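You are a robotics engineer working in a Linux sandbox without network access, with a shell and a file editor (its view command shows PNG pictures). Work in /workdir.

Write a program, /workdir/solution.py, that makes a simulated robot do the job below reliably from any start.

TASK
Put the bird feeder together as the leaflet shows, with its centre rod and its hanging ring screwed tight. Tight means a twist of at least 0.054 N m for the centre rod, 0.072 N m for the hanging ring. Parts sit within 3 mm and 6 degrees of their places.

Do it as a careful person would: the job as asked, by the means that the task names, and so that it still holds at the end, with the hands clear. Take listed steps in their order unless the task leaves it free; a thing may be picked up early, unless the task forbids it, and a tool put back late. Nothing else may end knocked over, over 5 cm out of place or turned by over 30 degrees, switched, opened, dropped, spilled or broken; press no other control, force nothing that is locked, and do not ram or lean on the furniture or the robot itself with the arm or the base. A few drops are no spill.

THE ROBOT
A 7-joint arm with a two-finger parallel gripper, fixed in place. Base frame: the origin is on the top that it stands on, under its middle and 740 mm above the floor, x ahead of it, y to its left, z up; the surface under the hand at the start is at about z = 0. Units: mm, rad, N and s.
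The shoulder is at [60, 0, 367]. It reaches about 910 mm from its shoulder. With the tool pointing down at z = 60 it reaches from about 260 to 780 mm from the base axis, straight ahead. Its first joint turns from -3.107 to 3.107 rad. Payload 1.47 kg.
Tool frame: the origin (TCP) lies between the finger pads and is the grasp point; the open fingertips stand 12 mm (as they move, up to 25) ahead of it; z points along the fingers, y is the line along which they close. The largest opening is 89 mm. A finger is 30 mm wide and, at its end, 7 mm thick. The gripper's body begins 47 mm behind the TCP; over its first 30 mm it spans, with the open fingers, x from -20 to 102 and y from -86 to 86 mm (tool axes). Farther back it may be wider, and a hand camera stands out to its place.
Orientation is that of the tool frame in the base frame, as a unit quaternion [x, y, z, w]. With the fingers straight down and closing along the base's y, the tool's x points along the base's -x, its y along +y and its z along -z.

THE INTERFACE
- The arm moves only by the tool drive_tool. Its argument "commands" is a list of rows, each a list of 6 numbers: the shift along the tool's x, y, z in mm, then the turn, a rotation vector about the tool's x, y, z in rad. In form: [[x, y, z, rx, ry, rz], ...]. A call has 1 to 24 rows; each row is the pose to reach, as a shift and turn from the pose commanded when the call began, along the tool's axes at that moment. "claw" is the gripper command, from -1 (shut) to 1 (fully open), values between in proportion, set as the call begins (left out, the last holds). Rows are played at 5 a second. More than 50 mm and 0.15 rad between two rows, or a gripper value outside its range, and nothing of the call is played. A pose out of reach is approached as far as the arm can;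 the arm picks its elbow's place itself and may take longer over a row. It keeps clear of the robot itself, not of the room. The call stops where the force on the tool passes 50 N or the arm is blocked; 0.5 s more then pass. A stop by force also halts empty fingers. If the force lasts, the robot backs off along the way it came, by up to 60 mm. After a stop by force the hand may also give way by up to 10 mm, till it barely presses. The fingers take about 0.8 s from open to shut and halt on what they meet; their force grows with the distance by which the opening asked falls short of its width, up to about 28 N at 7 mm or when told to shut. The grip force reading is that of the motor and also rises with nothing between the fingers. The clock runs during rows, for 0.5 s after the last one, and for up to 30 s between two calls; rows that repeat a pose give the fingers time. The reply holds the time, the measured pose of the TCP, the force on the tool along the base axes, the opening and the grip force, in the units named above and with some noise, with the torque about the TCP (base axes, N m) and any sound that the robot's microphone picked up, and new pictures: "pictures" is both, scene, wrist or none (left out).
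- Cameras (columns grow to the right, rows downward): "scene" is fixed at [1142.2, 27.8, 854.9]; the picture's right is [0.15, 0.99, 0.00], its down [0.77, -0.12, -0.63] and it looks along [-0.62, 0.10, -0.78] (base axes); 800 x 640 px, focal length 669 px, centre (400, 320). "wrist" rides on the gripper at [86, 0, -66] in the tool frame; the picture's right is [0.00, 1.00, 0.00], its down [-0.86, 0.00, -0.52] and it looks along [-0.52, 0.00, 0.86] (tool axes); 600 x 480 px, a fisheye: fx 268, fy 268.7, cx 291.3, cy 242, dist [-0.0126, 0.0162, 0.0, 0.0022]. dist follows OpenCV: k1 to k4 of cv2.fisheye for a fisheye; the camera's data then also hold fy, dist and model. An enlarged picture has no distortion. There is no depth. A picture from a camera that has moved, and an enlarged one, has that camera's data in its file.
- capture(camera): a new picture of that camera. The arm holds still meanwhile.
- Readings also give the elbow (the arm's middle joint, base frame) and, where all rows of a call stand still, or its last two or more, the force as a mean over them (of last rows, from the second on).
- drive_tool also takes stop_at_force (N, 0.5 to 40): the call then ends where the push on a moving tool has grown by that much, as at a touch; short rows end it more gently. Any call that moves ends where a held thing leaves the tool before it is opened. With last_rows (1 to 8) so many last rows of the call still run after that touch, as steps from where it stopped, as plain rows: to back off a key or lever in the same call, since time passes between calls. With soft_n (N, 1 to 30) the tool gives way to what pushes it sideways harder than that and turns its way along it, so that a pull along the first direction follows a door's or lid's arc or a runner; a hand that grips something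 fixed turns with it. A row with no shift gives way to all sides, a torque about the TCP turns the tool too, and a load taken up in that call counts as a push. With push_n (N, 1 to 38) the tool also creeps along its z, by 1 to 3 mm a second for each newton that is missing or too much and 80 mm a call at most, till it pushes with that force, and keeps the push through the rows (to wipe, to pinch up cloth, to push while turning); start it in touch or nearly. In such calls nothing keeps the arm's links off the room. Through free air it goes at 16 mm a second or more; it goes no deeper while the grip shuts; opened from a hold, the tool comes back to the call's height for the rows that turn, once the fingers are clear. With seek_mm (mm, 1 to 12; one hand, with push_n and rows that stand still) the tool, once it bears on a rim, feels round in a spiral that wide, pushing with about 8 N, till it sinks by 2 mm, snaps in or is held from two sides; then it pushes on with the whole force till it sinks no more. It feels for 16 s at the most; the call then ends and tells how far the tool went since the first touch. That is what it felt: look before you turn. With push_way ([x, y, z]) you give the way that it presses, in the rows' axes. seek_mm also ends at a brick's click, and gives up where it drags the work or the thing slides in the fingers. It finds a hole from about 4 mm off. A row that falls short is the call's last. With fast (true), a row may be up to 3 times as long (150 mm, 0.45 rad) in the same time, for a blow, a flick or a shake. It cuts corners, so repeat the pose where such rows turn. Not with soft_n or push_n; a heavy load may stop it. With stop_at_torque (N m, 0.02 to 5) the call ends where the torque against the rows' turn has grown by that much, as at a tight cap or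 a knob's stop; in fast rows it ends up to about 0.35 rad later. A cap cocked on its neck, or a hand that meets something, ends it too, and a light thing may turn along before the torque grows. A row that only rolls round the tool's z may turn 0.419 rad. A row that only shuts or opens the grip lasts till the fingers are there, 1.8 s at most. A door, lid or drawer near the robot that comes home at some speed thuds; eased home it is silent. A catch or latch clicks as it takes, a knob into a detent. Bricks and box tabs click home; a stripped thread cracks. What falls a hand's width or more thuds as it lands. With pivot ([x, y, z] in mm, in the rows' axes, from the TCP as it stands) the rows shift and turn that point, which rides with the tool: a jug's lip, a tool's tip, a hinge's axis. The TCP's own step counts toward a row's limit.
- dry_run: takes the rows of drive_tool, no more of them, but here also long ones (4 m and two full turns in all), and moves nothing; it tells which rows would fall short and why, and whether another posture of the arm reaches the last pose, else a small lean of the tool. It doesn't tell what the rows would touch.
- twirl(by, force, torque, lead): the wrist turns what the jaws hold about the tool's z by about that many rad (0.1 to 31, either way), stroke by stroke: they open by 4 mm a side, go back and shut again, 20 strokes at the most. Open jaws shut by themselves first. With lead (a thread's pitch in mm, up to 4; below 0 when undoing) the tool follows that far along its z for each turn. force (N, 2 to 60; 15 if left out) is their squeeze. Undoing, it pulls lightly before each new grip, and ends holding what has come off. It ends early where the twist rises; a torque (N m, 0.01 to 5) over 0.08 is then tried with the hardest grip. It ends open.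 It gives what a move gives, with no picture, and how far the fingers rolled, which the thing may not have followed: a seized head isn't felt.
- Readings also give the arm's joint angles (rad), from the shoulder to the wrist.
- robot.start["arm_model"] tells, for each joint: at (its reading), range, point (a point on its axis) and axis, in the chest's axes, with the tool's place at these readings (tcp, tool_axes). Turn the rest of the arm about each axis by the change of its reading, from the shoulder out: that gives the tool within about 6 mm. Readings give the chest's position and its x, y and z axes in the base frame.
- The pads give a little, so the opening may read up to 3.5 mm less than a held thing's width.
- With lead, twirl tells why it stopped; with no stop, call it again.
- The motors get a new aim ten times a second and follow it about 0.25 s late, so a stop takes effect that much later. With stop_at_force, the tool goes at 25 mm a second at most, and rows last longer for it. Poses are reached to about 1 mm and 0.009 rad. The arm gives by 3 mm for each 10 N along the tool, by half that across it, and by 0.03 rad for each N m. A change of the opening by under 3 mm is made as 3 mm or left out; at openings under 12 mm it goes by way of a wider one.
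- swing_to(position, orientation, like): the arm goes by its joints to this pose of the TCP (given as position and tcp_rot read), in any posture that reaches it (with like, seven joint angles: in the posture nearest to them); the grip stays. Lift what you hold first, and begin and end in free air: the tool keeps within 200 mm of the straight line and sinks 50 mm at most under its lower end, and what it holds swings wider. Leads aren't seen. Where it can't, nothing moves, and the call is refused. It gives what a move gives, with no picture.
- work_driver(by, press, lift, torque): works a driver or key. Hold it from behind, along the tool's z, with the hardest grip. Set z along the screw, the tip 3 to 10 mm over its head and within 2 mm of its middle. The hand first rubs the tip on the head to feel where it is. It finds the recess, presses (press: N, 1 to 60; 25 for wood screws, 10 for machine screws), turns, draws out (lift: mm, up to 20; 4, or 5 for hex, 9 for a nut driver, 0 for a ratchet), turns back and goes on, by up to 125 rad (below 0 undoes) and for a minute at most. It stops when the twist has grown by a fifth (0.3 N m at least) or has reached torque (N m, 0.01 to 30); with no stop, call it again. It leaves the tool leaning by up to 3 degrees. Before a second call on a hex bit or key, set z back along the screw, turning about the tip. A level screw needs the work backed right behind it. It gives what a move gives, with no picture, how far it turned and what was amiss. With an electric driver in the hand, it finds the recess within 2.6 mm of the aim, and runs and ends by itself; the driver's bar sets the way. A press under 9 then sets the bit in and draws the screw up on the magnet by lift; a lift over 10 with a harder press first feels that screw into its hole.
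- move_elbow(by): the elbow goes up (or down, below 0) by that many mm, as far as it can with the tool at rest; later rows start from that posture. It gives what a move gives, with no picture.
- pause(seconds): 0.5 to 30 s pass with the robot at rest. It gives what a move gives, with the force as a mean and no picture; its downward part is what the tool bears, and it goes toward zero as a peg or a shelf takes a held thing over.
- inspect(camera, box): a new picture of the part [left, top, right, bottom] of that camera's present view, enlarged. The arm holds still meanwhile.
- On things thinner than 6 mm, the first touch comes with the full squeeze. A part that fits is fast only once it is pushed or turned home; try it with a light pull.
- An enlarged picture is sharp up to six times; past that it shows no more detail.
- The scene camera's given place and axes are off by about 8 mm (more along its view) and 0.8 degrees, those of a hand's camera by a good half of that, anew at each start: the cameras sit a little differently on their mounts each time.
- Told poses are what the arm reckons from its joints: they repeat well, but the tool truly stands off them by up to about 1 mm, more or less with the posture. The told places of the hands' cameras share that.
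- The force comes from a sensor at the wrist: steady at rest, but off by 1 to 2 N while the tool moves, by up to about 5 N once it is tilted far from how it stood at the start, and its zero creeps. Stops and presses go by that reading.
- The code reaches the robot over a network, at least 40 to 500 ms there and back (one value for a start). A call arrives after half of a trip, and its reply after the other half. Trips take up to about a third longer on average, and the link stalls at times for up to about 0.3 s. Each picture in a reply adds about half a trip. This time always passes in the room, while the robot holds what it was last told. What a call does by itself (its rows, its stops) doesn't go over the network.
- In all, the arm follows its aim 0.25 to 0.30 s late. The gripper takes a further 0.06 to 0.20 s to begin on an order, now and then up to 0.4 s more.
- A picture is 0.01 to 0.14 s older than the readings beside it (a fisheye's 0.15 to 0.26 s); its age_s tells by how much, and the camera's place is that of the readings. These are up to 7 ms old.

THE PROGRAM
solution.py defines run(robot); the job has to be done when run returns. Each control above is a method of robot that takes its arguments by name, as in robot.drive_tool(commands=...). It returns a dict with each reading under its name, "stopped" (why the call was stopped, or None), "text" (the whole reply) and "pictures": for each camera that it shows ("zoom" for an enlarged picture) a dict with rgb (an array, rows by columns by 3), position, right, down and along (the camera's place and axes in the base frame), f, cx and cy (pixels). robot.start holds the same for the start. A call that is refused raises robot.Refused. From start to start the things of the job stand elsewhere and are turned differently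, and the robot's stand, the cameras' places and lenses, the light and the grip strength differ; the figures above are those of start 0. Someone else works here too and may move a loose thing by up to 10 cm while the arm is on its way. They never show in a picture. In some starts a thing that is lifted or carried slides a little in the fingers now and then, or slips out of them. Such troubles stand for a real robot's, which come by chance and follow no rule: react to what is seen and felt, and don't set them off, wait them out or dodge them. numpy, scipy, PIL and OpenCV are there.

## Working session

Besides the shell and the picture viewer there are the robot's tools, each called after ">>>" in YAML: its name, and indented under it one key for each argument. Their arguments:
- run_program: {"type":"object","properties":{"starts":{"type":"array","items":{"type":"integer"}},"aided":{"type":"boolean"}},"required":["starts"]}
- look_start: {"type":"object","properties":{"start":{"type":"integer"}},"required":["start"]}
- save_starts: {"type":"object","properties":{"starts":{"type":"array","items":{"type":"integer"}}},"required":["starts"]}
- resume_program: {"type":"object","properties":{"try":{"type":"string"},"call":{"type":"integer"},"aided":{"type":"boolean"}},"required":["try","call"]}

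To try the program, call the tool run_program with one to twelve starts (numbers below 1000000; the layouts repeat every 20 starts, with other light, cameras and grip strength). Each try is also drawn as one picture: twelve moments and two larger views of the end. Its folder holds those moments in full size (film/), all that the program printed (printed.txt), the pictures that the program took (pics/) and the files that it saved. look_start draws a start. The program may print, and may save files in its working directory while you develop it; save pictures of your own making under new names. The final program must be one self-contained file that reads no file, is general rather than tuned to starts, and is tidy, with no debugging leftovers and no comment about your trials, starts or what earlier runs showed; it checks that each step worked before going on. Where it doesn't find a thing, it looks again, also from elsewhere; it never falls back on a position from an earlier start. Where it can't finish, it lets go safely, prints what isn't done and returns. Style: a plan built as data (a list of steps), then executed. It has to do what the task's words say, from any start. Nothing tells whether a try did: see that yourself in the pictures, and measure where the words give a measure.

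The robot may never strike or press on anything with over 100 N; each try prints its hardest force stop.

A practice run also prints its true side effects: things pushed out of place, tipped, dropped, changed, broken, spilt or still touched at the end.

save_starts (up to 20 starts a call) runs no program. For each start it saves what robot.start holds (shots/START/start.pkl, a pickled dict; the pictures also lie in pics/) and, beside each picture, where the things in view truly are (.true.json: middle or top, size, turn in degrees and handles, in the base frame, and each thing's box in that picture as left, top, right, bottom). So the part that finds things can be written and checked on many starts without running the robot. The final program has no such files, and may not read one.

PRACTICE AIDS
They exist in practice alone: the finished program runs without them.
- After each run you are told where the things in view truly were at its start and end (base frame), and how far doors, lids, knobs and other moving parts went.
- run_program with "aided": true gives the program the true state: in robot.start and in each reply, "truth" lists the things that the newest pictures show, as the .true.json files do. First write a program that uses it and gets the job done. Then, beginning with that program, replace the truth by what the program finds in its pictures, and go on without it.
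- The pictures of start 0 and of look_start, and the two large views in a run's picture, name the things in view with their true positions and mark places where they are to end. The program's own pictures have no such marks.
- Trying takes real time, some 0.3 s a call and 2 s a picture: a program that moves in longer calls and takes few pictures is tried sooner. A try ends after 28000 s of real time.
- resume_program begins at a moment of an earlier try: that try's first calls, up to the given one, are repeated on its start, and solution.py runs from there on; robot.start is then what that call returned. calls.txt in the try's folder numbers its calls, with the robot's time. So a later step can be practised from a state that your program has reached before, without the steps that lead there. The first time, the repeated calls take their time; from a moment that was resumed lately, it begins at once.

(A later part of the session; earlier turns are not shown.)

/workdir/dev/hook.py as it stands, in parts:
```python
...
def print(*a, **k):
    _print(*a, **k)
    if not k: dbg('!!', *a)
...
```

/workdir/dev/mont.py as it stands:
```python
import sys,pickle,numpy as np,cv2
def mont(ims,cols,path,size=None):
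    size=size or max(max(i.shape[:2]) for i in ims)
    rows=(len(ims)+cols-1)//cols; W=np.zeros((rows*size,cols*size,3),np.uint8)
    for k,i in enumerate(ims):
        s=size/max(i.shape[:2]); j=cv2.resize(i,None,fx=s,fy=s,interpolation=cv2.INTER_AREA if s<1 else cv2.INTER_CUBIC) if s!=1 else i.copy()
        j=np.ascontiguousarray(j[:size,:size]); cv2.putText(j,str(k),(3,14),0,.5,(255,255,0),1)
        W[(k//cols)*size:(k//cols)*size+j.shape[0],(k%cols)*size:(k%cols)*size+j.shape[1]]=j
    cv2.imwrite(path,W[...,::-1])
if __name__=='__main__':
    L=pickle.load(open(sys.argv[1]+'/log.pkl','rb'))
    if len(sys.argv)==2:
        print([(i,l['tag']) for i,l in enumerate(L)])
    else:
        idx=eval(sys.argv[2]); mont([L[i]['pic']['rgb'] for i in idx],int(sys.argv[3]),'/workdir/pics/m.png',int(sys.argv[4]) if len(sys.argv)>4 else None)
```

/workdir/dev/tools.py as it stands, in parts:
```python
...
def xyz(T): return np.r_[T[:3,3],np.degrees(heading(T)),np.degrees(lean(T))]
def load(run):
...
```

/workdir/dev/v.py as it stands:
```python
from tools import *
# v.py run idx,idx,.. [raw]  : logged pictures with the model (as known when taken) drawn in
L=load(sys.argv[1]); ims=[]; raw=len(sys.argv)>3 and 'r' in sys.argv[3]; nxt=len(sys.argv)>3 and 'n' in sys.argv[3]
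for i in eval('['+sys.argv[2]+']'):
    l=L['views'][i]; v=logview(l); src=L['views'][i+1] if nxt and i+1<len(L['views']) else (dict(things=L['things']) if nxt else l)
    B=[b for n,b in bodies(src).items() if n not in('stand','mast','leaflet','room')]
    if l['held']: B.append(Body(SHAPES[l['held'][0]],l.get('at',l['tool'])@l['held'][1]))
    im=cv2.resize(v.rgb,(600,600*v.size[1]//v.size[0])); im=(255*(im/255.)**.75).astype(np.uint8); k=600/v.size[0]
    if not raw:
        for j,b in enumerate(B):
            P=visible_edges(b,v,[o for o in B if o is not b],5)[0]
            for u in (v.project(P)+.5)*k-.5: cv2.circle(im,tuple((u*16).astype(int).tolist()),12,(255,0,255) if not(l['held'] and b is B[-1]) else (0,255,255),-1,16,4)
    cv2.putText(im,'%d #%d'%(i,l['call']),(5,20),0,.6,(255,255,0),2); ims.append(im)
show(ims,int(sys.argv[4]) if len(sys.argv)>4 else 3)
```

View /workdir/runs/028_start120/film.png

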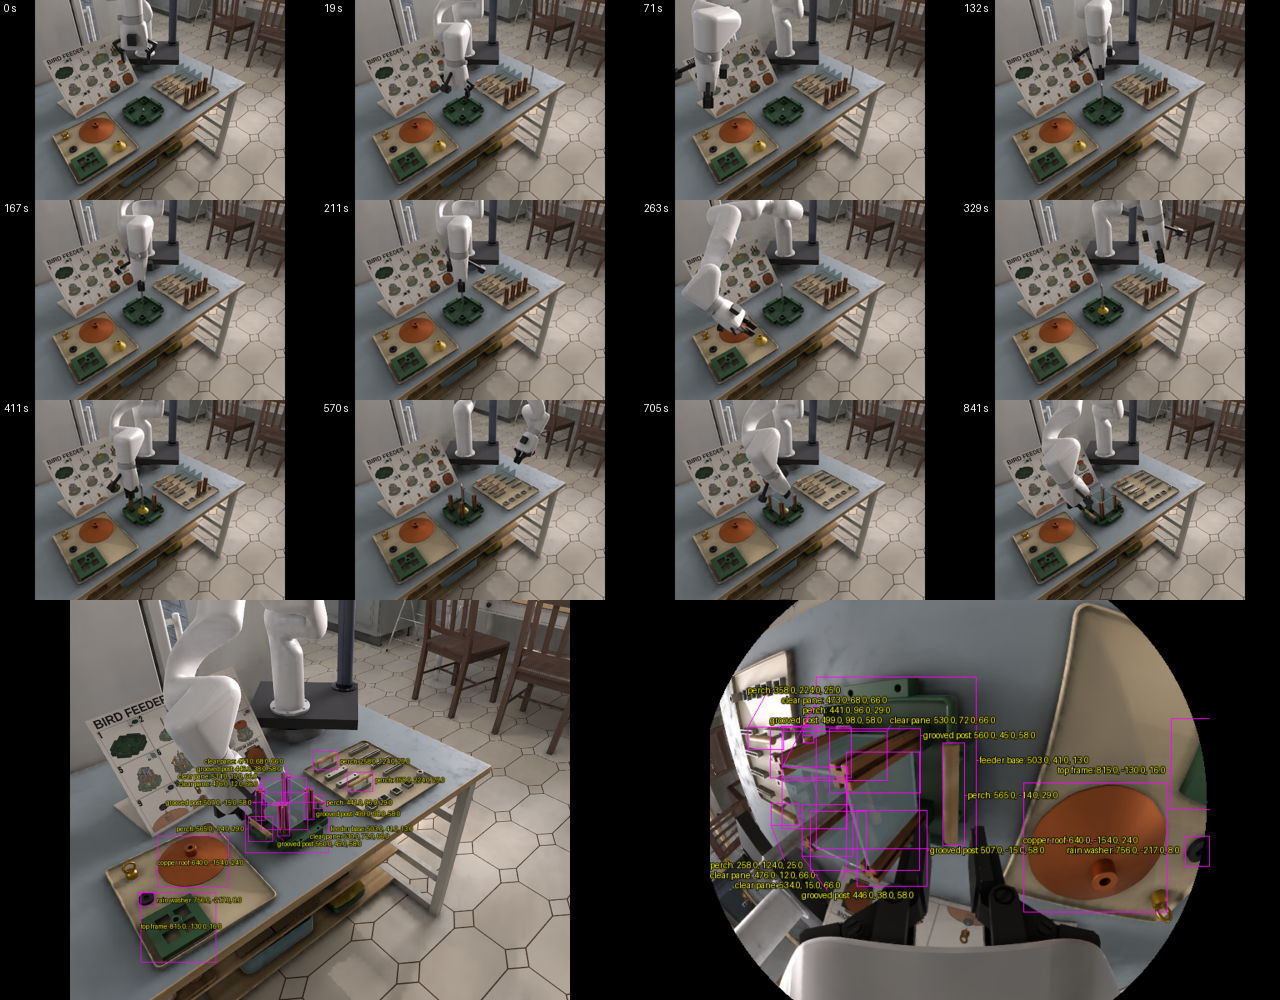

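```bash
cd /workdir; grep -v -E "merits|lower|side view|stroke|gap" runs/028_start120/dbg.log | sed -n '151,200p' | cut -c1-170 | awk '!seen[$0]++'; cd dev; python3 - <<'E'
from tools import *
L=load('028_start120')
for n,p in L['things'].items():
    if n.startswith(('perch','rack')): print(n,xyz(p))
E
cd ..; echo; grep -v -E "merits|lower|side view|stroke|gap" runs/028_start128/dbg.log | awk '/survey rack|spot perch|study|== pane 4|perch/' | cut -c1-170 | head -50; grep -h "relocate" runs/02[5-8]_*/dbg.log | awk '{print $4,$5}' | sort | uniq -c | awk '{printf "%s:%s×%s ",$2,$3,$1}'
```

```text
#324 p82 above pane 4 0.92 [-0.03 -0.44  0.01] 0.89 1.4
#333 p84 follow base 0.75 [-0.1   0.19 -0.29 -0.05]
#334 p85 load 0.91 [ 0.88  0.27 -0.41] [-0.23  0.09  0.19] ['0.95/182', '0.85/136']
#343 p87 follow base 0.66 [-0.02 -0.3  -0.11 -0.02]
#343 p87 above pane 4 1.00 [ 0.67 -0.2  -0.51] 0.97 2.2
#343 p87 !! == pane 4 call 343 real 2258
#354 p90 study perch 1 0.94 [258.27 125.04   4.   134.5    0.  ] [258.27 125.04  25.  ]
#354 p90 study perch 1 0.28 [255.34  93.6   38.32 -49.61 135.46] [258.88 107.9   23.35]
#354 p90 !! perch 1: no grip is in reach
#354 p90 plan perch 1 final grip 6 [295.94 162.12  55.21 -45.6 ]
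#358 p91 confirm perch 1 0.98 [ 0.96  0.82 -0.12 -0.06]
#367 p93 follow base 0.64 [ 0.29 -0.6  -0.61 -0.03]
#368 p94 load 0.90 [-0.09  0.23 -0.07] [-0.    0.37  0.51] ['0.86/169', '0.97/111']
#375 p96 follow base 0.65 [-0.26 -0.22 -0.25 -0.13]
#375 p96 above perch 1 0.98 [0.19 0.2  0.23] 0.99 0.9
#375 p96 !! == perch 1 call 375 real 2400
#375 p96 !! perch 2: no grip is in reach
#375 p96 plan perch 2 final grip 3 [328.35 193.87  55.9  134.4 ]
#378 p97 confirm perch 2 0.97 [0.63 1.71 0.03 0.01]
#388 p99 follow base 0.65 [ 1.37  1.51 -0.09  0.21]
#389 p100 load 0.88 [-0.05  0.12 -0.2 ] [0.08 0.61 0.25] ['0.84/151', '0.98/76']
#410 p102 follow base 0.71 [ 0.06  0.11 -0.17 -0.09]
#410 p102 above perch 2 0.98 [ 0.1  -0.25  0.84] 0.97 1.5
#410 p102 !! == perch 2 call 410 real 2542
#410 p102 !! perch 3: no grip is in reach
Traceback (most recent call last):
rack [431.3  252.84   0.   134.4    0.  ]
perch 3 [257.06 124.05   4.   134.4    0.  ]
perch 4 [258.27 125.04   4.   134.5    0.  ]
perch 1 [442.66  98.05   8.    48.32   0.  ]
perch 2 [ 566.65  -12.33    8.   -131.68    0.  ]

#20 p7 survey rack [502.42 253.53   0.   134.68   0.  ] lost ['perch 2', 'pane 4', 'rod 1']
#20 p7 spot perch 2 0.52 [238.42 112.46  -2.82 134.82  24.13]
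#315 p77 !! == pane 4 call 315 real 2111
#315 p77 plan perch 1 final grip 6 [432.52 228.65  55.21 -45.37]
#320 p78 confirm perch 1 0.95 [ 1.1  -0.1   0.03 -0.04]
#338 p83 above perch 1 0.93 [-0.01  0.43  1.39] 0.93 2.0
#338 p83 !! == perch 1 call 338 real 2201
#347 p86 study perch 2 0.46 [233.49 121.34  -2.05 136.37  22.06] [235.78 128.89  17.42]
#347 p86 study perch 2 0.44 [215.04  98.2   32.61 -46.13 131.05] [227.51 107.97  18.82]
#347 p86 study perch 2 0.34 [270.47 129.86   0.92 -52.58  43.26] [259.9  120.1   16.22]
#347 p86 study perch 2 0.61 [213.42  91.83   4.34 135.4   76.02] [227.11 106.93   9.41]
#347 p86 study perch 2 0.45 [239.01 116.38  -2.01 139.31  24.32] [239.57 125.01  17.13]
#347 p86 study perch 2 0.63 [246.35 123.98  37.88 133.28 154.09] [240.97 116.55  18.99]
#347 p86 study perch 2 0.51 [226.36 112.37  -0.21 135.91  37.7 ] [233.08 123.32  16.41]
#347 p86 study perch 2 0.49 [228.45 123.3   -4.47 132.48  21.18] [233.16 129.25  15.11]
#347 p86 !! perch 2: no grip is in reach
#347 p86 plan perch 2 final grip 3 [331.02 128.44  55.9  134.63]
#351 p87 confirm perch 2 0.95 [ 1.61 -0.54  0.09  0.04]
#370 p92 above perch 2 0.92 [ 1.01 -0.08  0.96] 0.92 1.8
#370 p92 !! == perch 2 call 370 real 2371
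#380 p95 study perch 3 0.74 [253.3  129.81  35.25 130.69 140.16] [243.2  120.92  19.13]
#380 p95 study perch 3 0.33 [261.74 114.75   0.   -49.78   0.  ] [261.74 114.75  21.  ]
#380 p95 study perch 3 0.58 [218.88  99.17  35.26 -50.6  140.53] [228.99 107.89  19.05]
#380 p95 study perch 3 0.73 [253.06 130.6   34.96 132.03 139.33] [243.36 120.94  19.03]
#380 p95 study perch 3 0.65 [247.22 126.3   40.6  131.82 154.02] [240.85 119.67  21.72]
#380 p95 study perch 3 0.47 [251.27 101.84   0.98 133.04  24.62] [256.74 108.67  20.07]
#380 p95 study perch 3 0.71 [248.98 126.63  38.25 131.37 149.79] [241.36 119.3   20.11]
#380 p95 study perch 3 0.73 [253.65 131.47  35.2  131.48 138.35] [243.5  121.9   19.51]
#380 p95 !! perch 3: no grip is in reach
#380 p95 plan perch 3 final grip 19 [366.93 161.9   56.08 141.33]
#384 p96 confirm perch 3 0.93 [ 1.65 -0.38  0.12  0.08]
#403 p101 above perch 3 0.95 [ 0.26 -0.59  0.98] 0.93 1.5
#403 p101 !! == perch 3 call 403 real 2570
#413 p104 study perch 4 0.74 [254.33 129.81  33.9  130.38 137.96] [243.64 120.67  18.3 ]
#413 p104 study perch 4 0.34 [262.99 140.55  -2.48 -46.19  18.42] [257.46 136.89  17.45]
#413 p104 study perch 4 0.54 [213.47  93.02  26.   -46.88 124.14] [226.67 104.33  14.22]
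#413 p104 study perch 4 0.74 [254.3  129.78  33.82 130.38 137.95] [243.61 120.63  18.23]
#413 p104 study perch 4 0.71 [251.05 127.08  37.17 130.48 146.53] [242.3  119.5   19.65]
#413 p104 study perch 4 0.56 [215.53  93.7    1.68 134.6   68.72] [228.92 107.97   9.3 ]
#413 p104 study perch 4 0.73 [254.91 129.49  33.93 130.27 137.61] [244.1  120.35  18.42]
#413 p104 study perch 4 0.74 [254.34 129.76  33.82 130.37 137.93] [243.64 120.62  18.23]
#413 p104 !! perch 4: no grip is in reach
#422 p107 study perch 4 0.73 [254.62 129.91  33.69 130.35 137.33] [243.79 120.67  18.25]
#422 p107 study perch 4 0.33 [252.52 155.66   4.   -45.36   0.  ] [252.52 155.66  25.  ]
#422 p107 study perch 4 0.64 [210.62  91.26  18.88 -48.64 109.46] [225.6  104.21  11.89]
#422 p107 study perch 4 0.72 [254.61 129.9   33.72 130.34 137.37] [243.78 120.68  18.27]
#422 p107 study perch 4 0.73 [254.57 129.86  33.74 130.33 137.44] [243.75 120.65  18.28]
#422 p107 study perch 4 0.60 [210.61  93.     1.37 130.85  74.14] [225.8  106.32   7.11]
#422 p107 study perch 4 0.73 [254.22 129.65  34.13 130.38 138.35] [243.62 120.57  18.44]
#422 p107 study perch 4 0.73 [254.59 129.84  33.69 130.35 137.41] [243.77 120.62  18.23]
rack:0.53×1 rack:0.64×1 rack:0.68×2 rack:0.69×1 rack:0.70×3 rack:0.71×2 rack:0.72×2 rack:0.73×3 rack:0.74×6 rack:0.75×3 rack:0.76×1 rack:0.77×3 rack:0.78×5 rack:0.79×3 rack:0.80×4 rack:0.81×1 rack:0.84×1 tray:0.85×1 tray:0.92×1 tray:0.94×1 tray:0.95×1 tray:0.96×2 tray:0.97×4 tray:0.98×4 tray:0.99×4 tray:1.00×23 
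```

View /workdir/runs/028_start128/film.png

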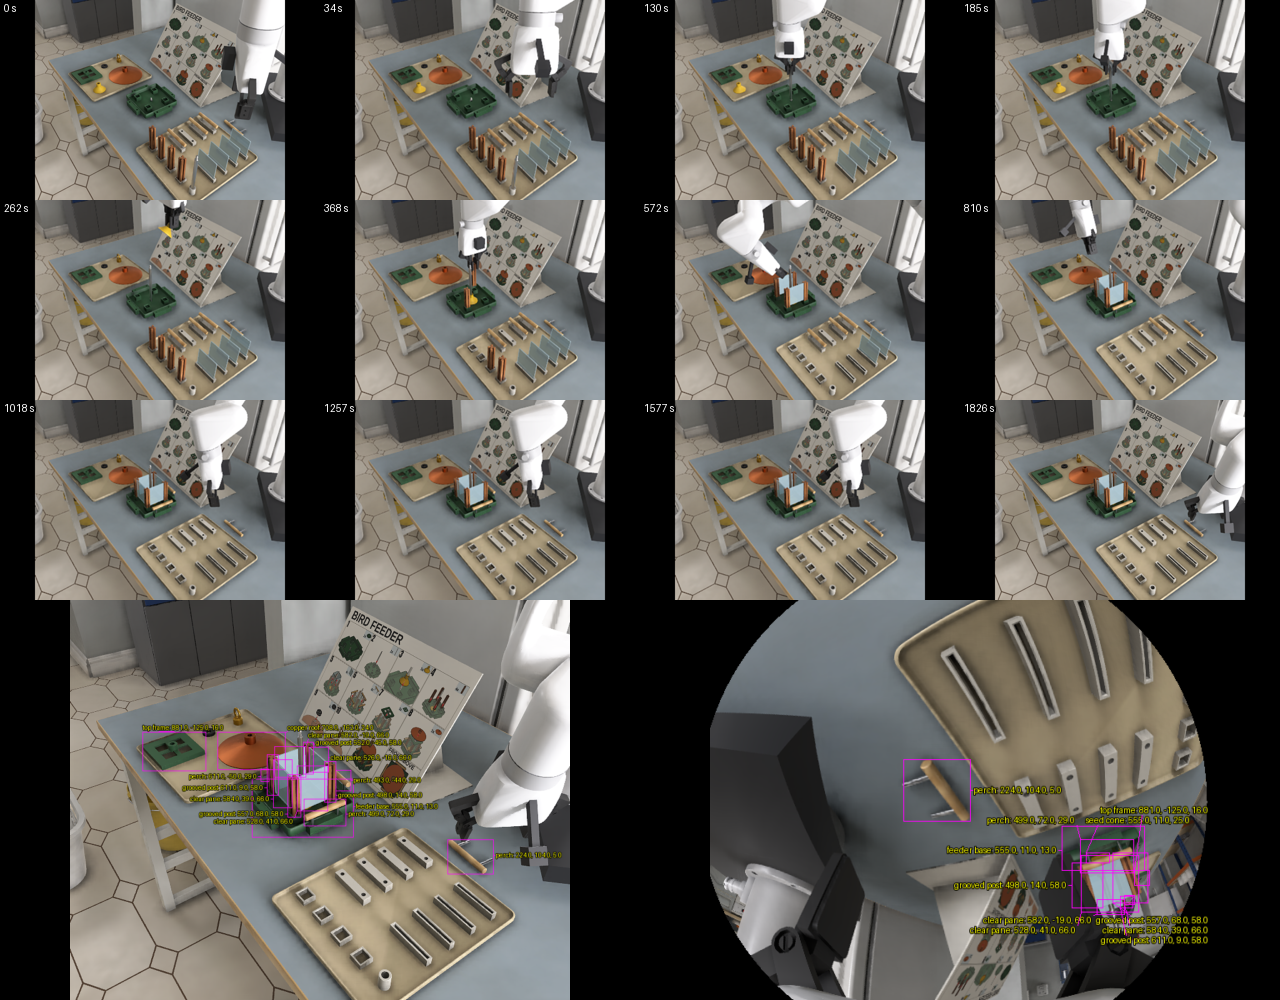

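```bash
cd /workdir
grep -A26 "plan post 3" runs/028_start130/dbg.log | cut -c1-210 | head -32; echo; grep -A14 "plan rod 1" runs/028_start131/dbg.log | cut -c1-230 | head -16; echo; grep -A36 "plan frame" runs/028_start134/dbg.log | cut -c1-210
```

```text
#170 p37 plan post 3 final grip 0 [433.16 394.89 108.99  44.03]
#175 p38 confirm post 3 0.98 [-0.33  0.2  -0.03  0.02]
#178 p38 gap 16.0 [ 0.  -0.1  0.4]
#184 p40 follow base 0.89 [ 0.32  0.09 -0.16  0.11]
#185 p41 side view 0.92 [ 0.24  0.79 11.62] [8.14 0.31 6.58]
#185 p41 merits [[22.0, 20.0], [21.0, 23.0], [21.0, 25.0], [9.0, 7.0], [11.0, 12.0], [5.0, 6.0], [10.0, 14.0], [4.0, 18.0], [2.0, 11.0], [5.0, -4.0], [11.0, 21.0], [11.0, 10.0], [9.0, -5.0], [1.0, -4.0], [1.0, 
#185 p41 load 0.91 [-0.4   0.44 -0.54] [0.42 2.52 0.12] ['0.88/331', '0.95/160']
#187 p41 lower [-0.24  0.51 14.99] [-0.1  0.1  0.2]
#189 p41 lower [ 0.36  0.23 14.89] [ 0.2 -0.2  0.5]
#191 p41 lower [ 0.66  0.54 14.39] [ 0.1 -0.1  0.4]
#193 p41 lower [-0.03  0.46 15.19] [1.1 0.7 1.1]
#195 p41 lower [ 0.04  0.04 14.79] [-0.4  0.7  0.4]
#197 p41 lower [ 0.44  0.14 14.69] [-0.6  0.   0.6]
#199 p41 lower [ 0.08  0.22 14.89] [ 1.1 -1.   0.2]
#201 p41 lower [-0.13 -0.09 14.79] [2.  0.8 0.7]
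#203 p41 lower [-0.34 -0.68 14.69] [0.4 1.1 0.4]
#205 p41 lower [ 0.95 -0.51 14.69] [0.  1.2 0.3]
#207 p41 lower [ 1.31  0.15 14.49] [0.  0.1 0.3]
#209 p41 lower [ 1.93  0.79 14.19] [-0.1  0.5  0.4]
#211 p41 lower [ 2.32  1.72 14.39] [1.8 0.4 0.1]
#213 p41 lower [ 0.97  1.22 14.59] [ 1.3 -0.5  0.5]
#215 p41 lower [-2.38 -0.71 16.89] [ 0.  -0.3  0.3]
#215 p41 !! post 3: the part does not go in
#220 p43 follow base 0.87 [-0.2  -0.37 -0.04 -0.05]
#221 p44 side view 0.92 [ 0.65  0.94 11.25] [ 8.24 -0.25  5.71]
#221 p44 merits [[18.0, 18.0], [21.0, 21.0], [17.0, 23.0], [4.0, 7.0], [6.0, 13.0], [2.0, 6.0], [8.0, 11.0], [1.0, 10.0], [4.0, 10.0], [8.0, -0.0], [8.0, 16.0], [9.0, 10.0], [5.0, 1.0], [5.0, -10.0], [5.0, -2.0
#221 p44 load 0.88 [-0.71  0.25 -0.11] [ 0.59 -1.87  2.12] ['0.91/272', '0.83/122']

#26 p9 plan rod 1 final grip 0 [296.31 390.96 151.67  59.75]
#30 p10 merits [[-1.0], [24.0], [35.0]] [1.1 1.6]
#30 p10 confirm rod 1 0.93 [-0.36 -0.56 -0.02  3.78]
#33 p10 gap 9.7 [-0.3  0.   0. ]
#40 p12 follow base 0.86 [ 0.24 -0.13 -0.01 -0.01]
#41 p13 side view 0.90 [0.29 0.77 2.85] [ 0.36  1.46 -1.6 ]
#41 p13 merits [[15.0, 29.0], [20.0, 30.0], [18.0, 29.0], [21.0, 19.0], [13.0, 10.0], [24.0, 15.0], [20.0, 11.0], [12.0, 11.0], [18.0, 15.0], [18.0, 13.0], [13.0, 17.0], [17.0, 12.0], [15.0, 15.0], [17.0, 1.0], [11.0, 6.0]] [ 2.  
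#41 p13 load 0.85 [-1.81  0.9  -0.31] [ 0.11 -0.19 -0.28] ['0.80/152', '0.93/99']
#43 p13 lower [1.1  0.41 4.42] [-0.5 -0.1 -0.5]
#45 p13 lower [0.75 0.65 4.62] [-0.5  0.4  0.9]
#47 p13 lower [1.14 0.68 4.72] [-0.2  0.4  0.4]
#49 p13 lower [-0.25  0.34 -5.17] [-1.4 -0.1  5.5]
#49 p13 !! rod 1: nothing bears the part in its place
#54 p15 follow base 0.87 [-0.48  0.28  0.02 -0.06]
#55 p16 side view 0.91 [0.05 1.15 2.7 ] [ 0.46  0.55 -2.12]

#429 p108 plan frame final grip 49 [874.89 -65.55  45.14   7.27]
#433 p109 confirm frame 0.99 [ 0.03 -0.23  0.29 -0.03]
#436 p109 gap 21.1 [ 0.1 -0.5  0.1]
#442 p111 follow base 0.97 [ 0.59  0.62 -0.79 -0.2 ]
#443 p112 side view 0.79 [-0.28 -0.72 -0.16] [-2.15  2.08 -0.72]
#443 p112 merits [[55.0, -21.0], [56.0, -16.0], [55.0, -21.0], [52.0, -20.0], [7.0, 25.0], [-14.0, -23.0], [-6.0, -5.0], [-21.0, -37.0], [-6.0, -15.0], [-3.0, -12.0], [-5.0, -17.0], [-23.0, -8.0], [-30.0, -11.0
#443 p112 merits [[55.0, -21.0], [56.0, -17.0], [55.0, -21.0], [52.0, -20.0], [7.0, 25.0], [-14.0, -23.0], [-6.0, -5.0], [-21.0, -37.0], [-6.0, -15.0], [-3.0, -12.0], [-5.0, -17.0], [-23.0, -8.0], [-30.0, -11.0
#443 p112 load 0.57 [-0.16  0.08  0.1 ] [-0.24  0.21  0.02] ['0.97/321', '0.14/293']
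#446 p112 lower [ 0.32  0.21 52.03] [-0.3 -0.3 -0.4]
#448 p112 lower [ 0.16  0.72 51.52] [-0.9 -0.3 -0.4]
#451 p112 lower [-0.49  0.29  8.02] [-0.9 -1.3  1. ]
#453 p112 lower [ 0.1  -0.06  7.62] [-0.4 -0.8  0.2]
#455 p112 lower [ 0.07 -0.08  7.82] [-0.7 -0.9  0.3]
#457 p112 lower [0.32 0.08 7.93] [-2.8 -2.7  0.6]
#459 p112 lower [-0.76  0.57  8.13] [-1.  -2.9  0.2]
#461 p112 lower [-0.42  0.32  7.83] [-0.4 -1.1  0. ]
#463 p112 lower [0.02 0.16 8.02] [-0.6 -0.4  0.4]
#465 p112 lower [0.27 0.3  7.73] [-2.4 -2.5  0.6]
#467 p112 lower [-0.33  0.39  7.94] [-1.1 -3.   0.4]
#469 p112 lower [-0.46  0.91  7.74] [-0.4 -3.3  0.2]
#471 p112 lower [-1.09  0.46  7.84] [ 1.6 -2.4  0. ]
#473 p112 lower [-0.52  0.59  7.83] [-0.6 -0.7  0.2]
#475 p112 lower [-0.26 -0.99  7.94] [-0.1 -0.4 -0.2]
#477 p112 lower [0.17 0.05 8.12] [-1.4 -0.4  0.1]
#479 p112 lower [0.47 0.15 8.12] [-1.4 -0.4  0.2]
#479 p112 !! frame: the part does not go in
#486 p114 follow base 0.67 [-0.92 -0.54 -0.31  0.5 ]
#487 p115 side view 0.80 [ 1.03 -0.02  0.29] [-2.28  9.84  5.9 ]
#487 p115 merits [[31.0, 13.0], [-12.0, -3.0], [58.0, 34.0], [10.0, -20.0], [0.0, -16.0], [-22.0, -29.0], [-20.0, -21.0], [-29.0, -30.0], [-6.0, -28.0], [-18.0, 12.0], [-16.0, -14.0], [-8.0, -9.0], [-27.0, -22.
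#487 p115 load 0.93 [ 0.22 -0.27 -0.  ] [-3.24  4.71  0.22] ['0.95/312', '0.91/295']
#487 p115 replan (True, 'base')
#491 p117 follow base 0.96 [0.23 0.   0.25 0.08]
#492 p118 side view 0.80 [0.91 0.29 1.  ] [-1.96 10.67  6.77]
#492 p118 load 0.96 [ 0.03 -0.03  0.05] [-0.03 -0.04  0.05] ['0.98/330', '0.94/289']
#496 p118 lower [0.58 0.77 0.17] [-0.3 -0.3  0.7]
#501 p120 follow base 0.96 [-0.14  0.7   0.71 -0.46]
#501 p120 above frame 0.97 [ 0.08 -0.11  0.16] 0.95 0.3
```

```bash
cd /workdir; sed -n 42,62p runs/028_start131/calls.log | cut -c1-260; grep -A14 "nothing bears" runs/028_start131/dbg.log | cut -c1-200; cd dev; python3 v.py 028_start131 "11,13,14,16"
```

```text
42 drive_tool {} 2 [ 2.06 -0.2  -0.88 -0.   -0.    0.  ] -> 124.5 [560.7, 57.6, 192.6] f [-0.5, 0.1, -0.5] m [-0.01, -0.07, 0.0] gap 9.7 q [ 0.13  0.29 -0.01  2.08  0.    0.77 -0.09] [] 8.9s
43 drive_tool {'stop_at_force': 8.0} 23 [ 0.06  0.   34.    0.   -0.   -0.  ] -> 129.2 [561.0, 57.8, 171.0] f [-0.5, -0.1, -0.5] m [0.01, -0.08, 0.01] gap 9.7 q [ 0.13  0.34 -0.01  2.1   0.    0.71 -0.09] ["stopped in row 20: the force on the tool changed by a
44 drive_tool {} 2 [-0.12  0.04 -2.5   0.   -0.   -0.01] -> 130.4 [561.1, 58.0, 174.1] f [-0.3, 0.1, -0.5] m [-0.03, -0.05, 0.0] gap 9.7 q [ 0.12  0.33 -0.01  2.08  0.01  0.73 -0.11] [] 3.8s
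45 drive_tool {'stop_at_force': 8.0} 11 [-0.05  0.07 15.01 -0.    0.    0.  ] -> 132.6 [561.0, 57.5, 171.2] f [-0.5, 0.4, 0.9] m [0.04, 0.01, 0.0] gap 9.7 q [ 0.12  0.34 -0.01  2.09  0.01  0.72 -0.11] ["stopped in row 7: the force on the tool changed by as muc
46 drive_tool {} 2 [-0.18  0.11 -2.5  -0.    0.    0.03] -> 133.8 [559.9, 57.8, 173.4] f [-0.3, 0.0, -0.7] m [0.0, -0.05, 0.0] gap 9.7 q [ 0.13  0.33 -0.01  2.1   0.01  0.72 -0.08] [] 4.2s
47 drive_tool {'stop_at_force': 8.0} 11 [ 0.12  0.08 15.08 -0.   -0.    0.  ] -> 136.0 [561.4, 57.5, 171.3] f [-0.2, 0.4, 0.4] m [-0.03, -0.03, 0.0] gap 9.7 q [ 0.12  0.34 -0.01  2.09  0.01  0.72 -0.08] ["stopped in row 7: the force on the tool changed by as m
48 drive_tool {} 2 [-1.01  0.06 -2.48 -0.   -0.   -0.01] -> 137.2 [558.8, 57.8, 173.9] f [-0.4, 0.2, -0.5] m [-0.04, -0.06, 0.0] gap 9.7 q [ 0.12  0.33 -0.01  2.1   0.01  0.72 -0.09] [] 3.0s
49 drive_tool {'stop_at_force': 8.0} 11 [ 0.14  0.12 15.24 -0.   -0.   -0.  ] -> 140.2 [560.3, 57.2, 161.4] f [-1.4, -0.1, 5.5] m [-0.04, 0.12, 0.01] gap 9.7 q [ 0.12  0.35 -0.01  2.1   0.01  0.69 -0.09] [] 6.4s
50 drive_tool {'stop_at_force': 15} 7 [  0.53   0.08 -27.41   0.    -0.     0.  ] -> 142.4 [559.8, 57.2, 186.0] f [-0.1, 0.2, -0.5] m [-0.03, -0.02, 0.0] gap 9.7 q [ 0.12  0.3  -0.01  2.09  0.01  0.75 -0.09] [] 4.8s
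51 drive_tool {} 2 [ 0.23 -0.07 -6.25 -0.   -0.   -0.  ] -> 143.6 [560.2, 57.2, 192.5] f [0.0, 0.1, -0.4] m [-0.01, -0.01, 0.0] gap 9.7 q [ 0.12  0.29 -0.01  2.08  0.01  0.77 -0.09] [] 3.1s
52 drive_tool {} 1 [0. 0. 0. 0. 0. 0.] -> 144.5 [560.1, 57.2, 192.4] f [0.0, 0.0, -0.5] m [-0.01, -0.01, 0.0] gap 9.7 q [ 0.12  0.29 -0.01  2.08  0.01  0.77 -0.09] ['mean force: [-0.11, 0.05, -0.46]'] 3.8s
53 inspect {'camera': 'wrist', 'box': [180, 141, 404, 364]} pic 14
54 inspect {'camera': 'wrist', 'box': [178, 67, 399, 288]} pic 15
55 inspect {'camera': 'scene', 'box': [272, 253, 456, 436]} pic 16
56 drive_tool {} 2 [-2.65 -0.39  0.47 -0.    0.08  0.05] -> 150.8 [557.4, 57.1, 191.8] f [0.0, 0.0, -0.3] m [0.0, 0.01, 0.0] gap 9.7 q [ 0.13  0.25 -0.02  2.18  0.    0.65 -0.05] [] 9.6s
57 drive_tool {} 1 [0. 0. 0. 0. 0. 0.] -> 151.7 [557.4, 57.2, 191.6] f [-0.1, 0.1, -0.3] m [-0.02, 0.0, 0.0] gap 9.7 q [ 0.13  0.25 -0.02  2.17  0.    0.65 -0.05] ['mean force: [-0.05, 0.03, -0.27]'] 2.7s
58 inspect {'camera': 'wrist', 'box': [186, 152, 395, 361]} pic 17
59 inspect {'camera': 'wrist', 'box': [178, 79, 397, 298]} pic 18
60 inspect {'camera': 'scene', 'box': [272, 252, 456, 436]} pic 19
61 drive_tool {} 2 [ 0.79  0.29 -0.2   0.   -0.    0.  ] -> 158.1 [558.5, 56.9, 191.4] f [-0.2, -0.1, -0.2] m [0.01, -0.02, 0.0] gap 9.7 q [ 0.13  0.25 -0.02  2.16  0.01  0.66 -0.04] [] 14.5s
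62 drive_tool {'stop_at_force': 8.0} 23 [-2.42 -0.05 33.79  0.    0.   -0.  ] -> 163.1 [557.1, 57.1, 165.3] f [-1.6, -0.9, 0.8] m [0.04, -0.03, -0.01] gap 9.7 q [ 0.13  0.3  -0.01  2.18  0.01  0.59 -0.04] ["stopped in row 22: the force on the tool changed by a
#49 p13 !! rod 1: nothing bears the part in its place
#54 p15 follow base 0.87 [-0.48  0.28  0.02 -0.06]
#55 p16 side view 0.91 [0.05 1.15 2.7 ] [ 0.46  0.55 -2.12]
#55 p16 merits [[12.0, 12.0], [27.0, 27.0], [12.0, 14.0], [22.0, 12.0], [31.0, 20.0], [22.0, 8.0], [15.0, 15.0], [-5.0, 7.0], [8.0, 8.0], [17.0, 19.0], [22.0, 18.0], [-1.0, 7.0], [21.0, 14.0], [14.0, 
#55 p16 load 0.90 [ 1.3  -0.5   0.02] [ 0.1  -2.87  4.54] ['0.86/142', '0.96/84']
#55 p16 replan (True, 'base')
#59 p18 follow base 0.88 [ 0.46 -0.28 -0.04 -0.01]
#60 p19 side view 0.90 [0.29 0.77 3.02] [ 0.93  0.74 -2.34]
#60 p19 load 0.86 [-0.29  0.17 -0.05] [ 0.01  0.   -0.2 ] ['0.80/154', '0.97/87']
#62 p19 lower [-2.24 -0.02 -0.93] [-1.6 -0.9  0.8]
#63 p19 start thread 15 [-0.1  2.7  0. ] [ 0.04 -0.02  0.  ] None
#68 p21 follow base 0.84 [ 0.81  0.3  -0.   -0.89]
#68 p21 above rod 1 0.91 [-0.    0.03 -0.07] 0.80 2.9
#73 p23 follow base 0.87 [ 0.28  0.04 -0.26  0.  ]
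#73 p23 above rod 1 0.92 [-0.02  0.09 -0.03] 0.94 1.4
```

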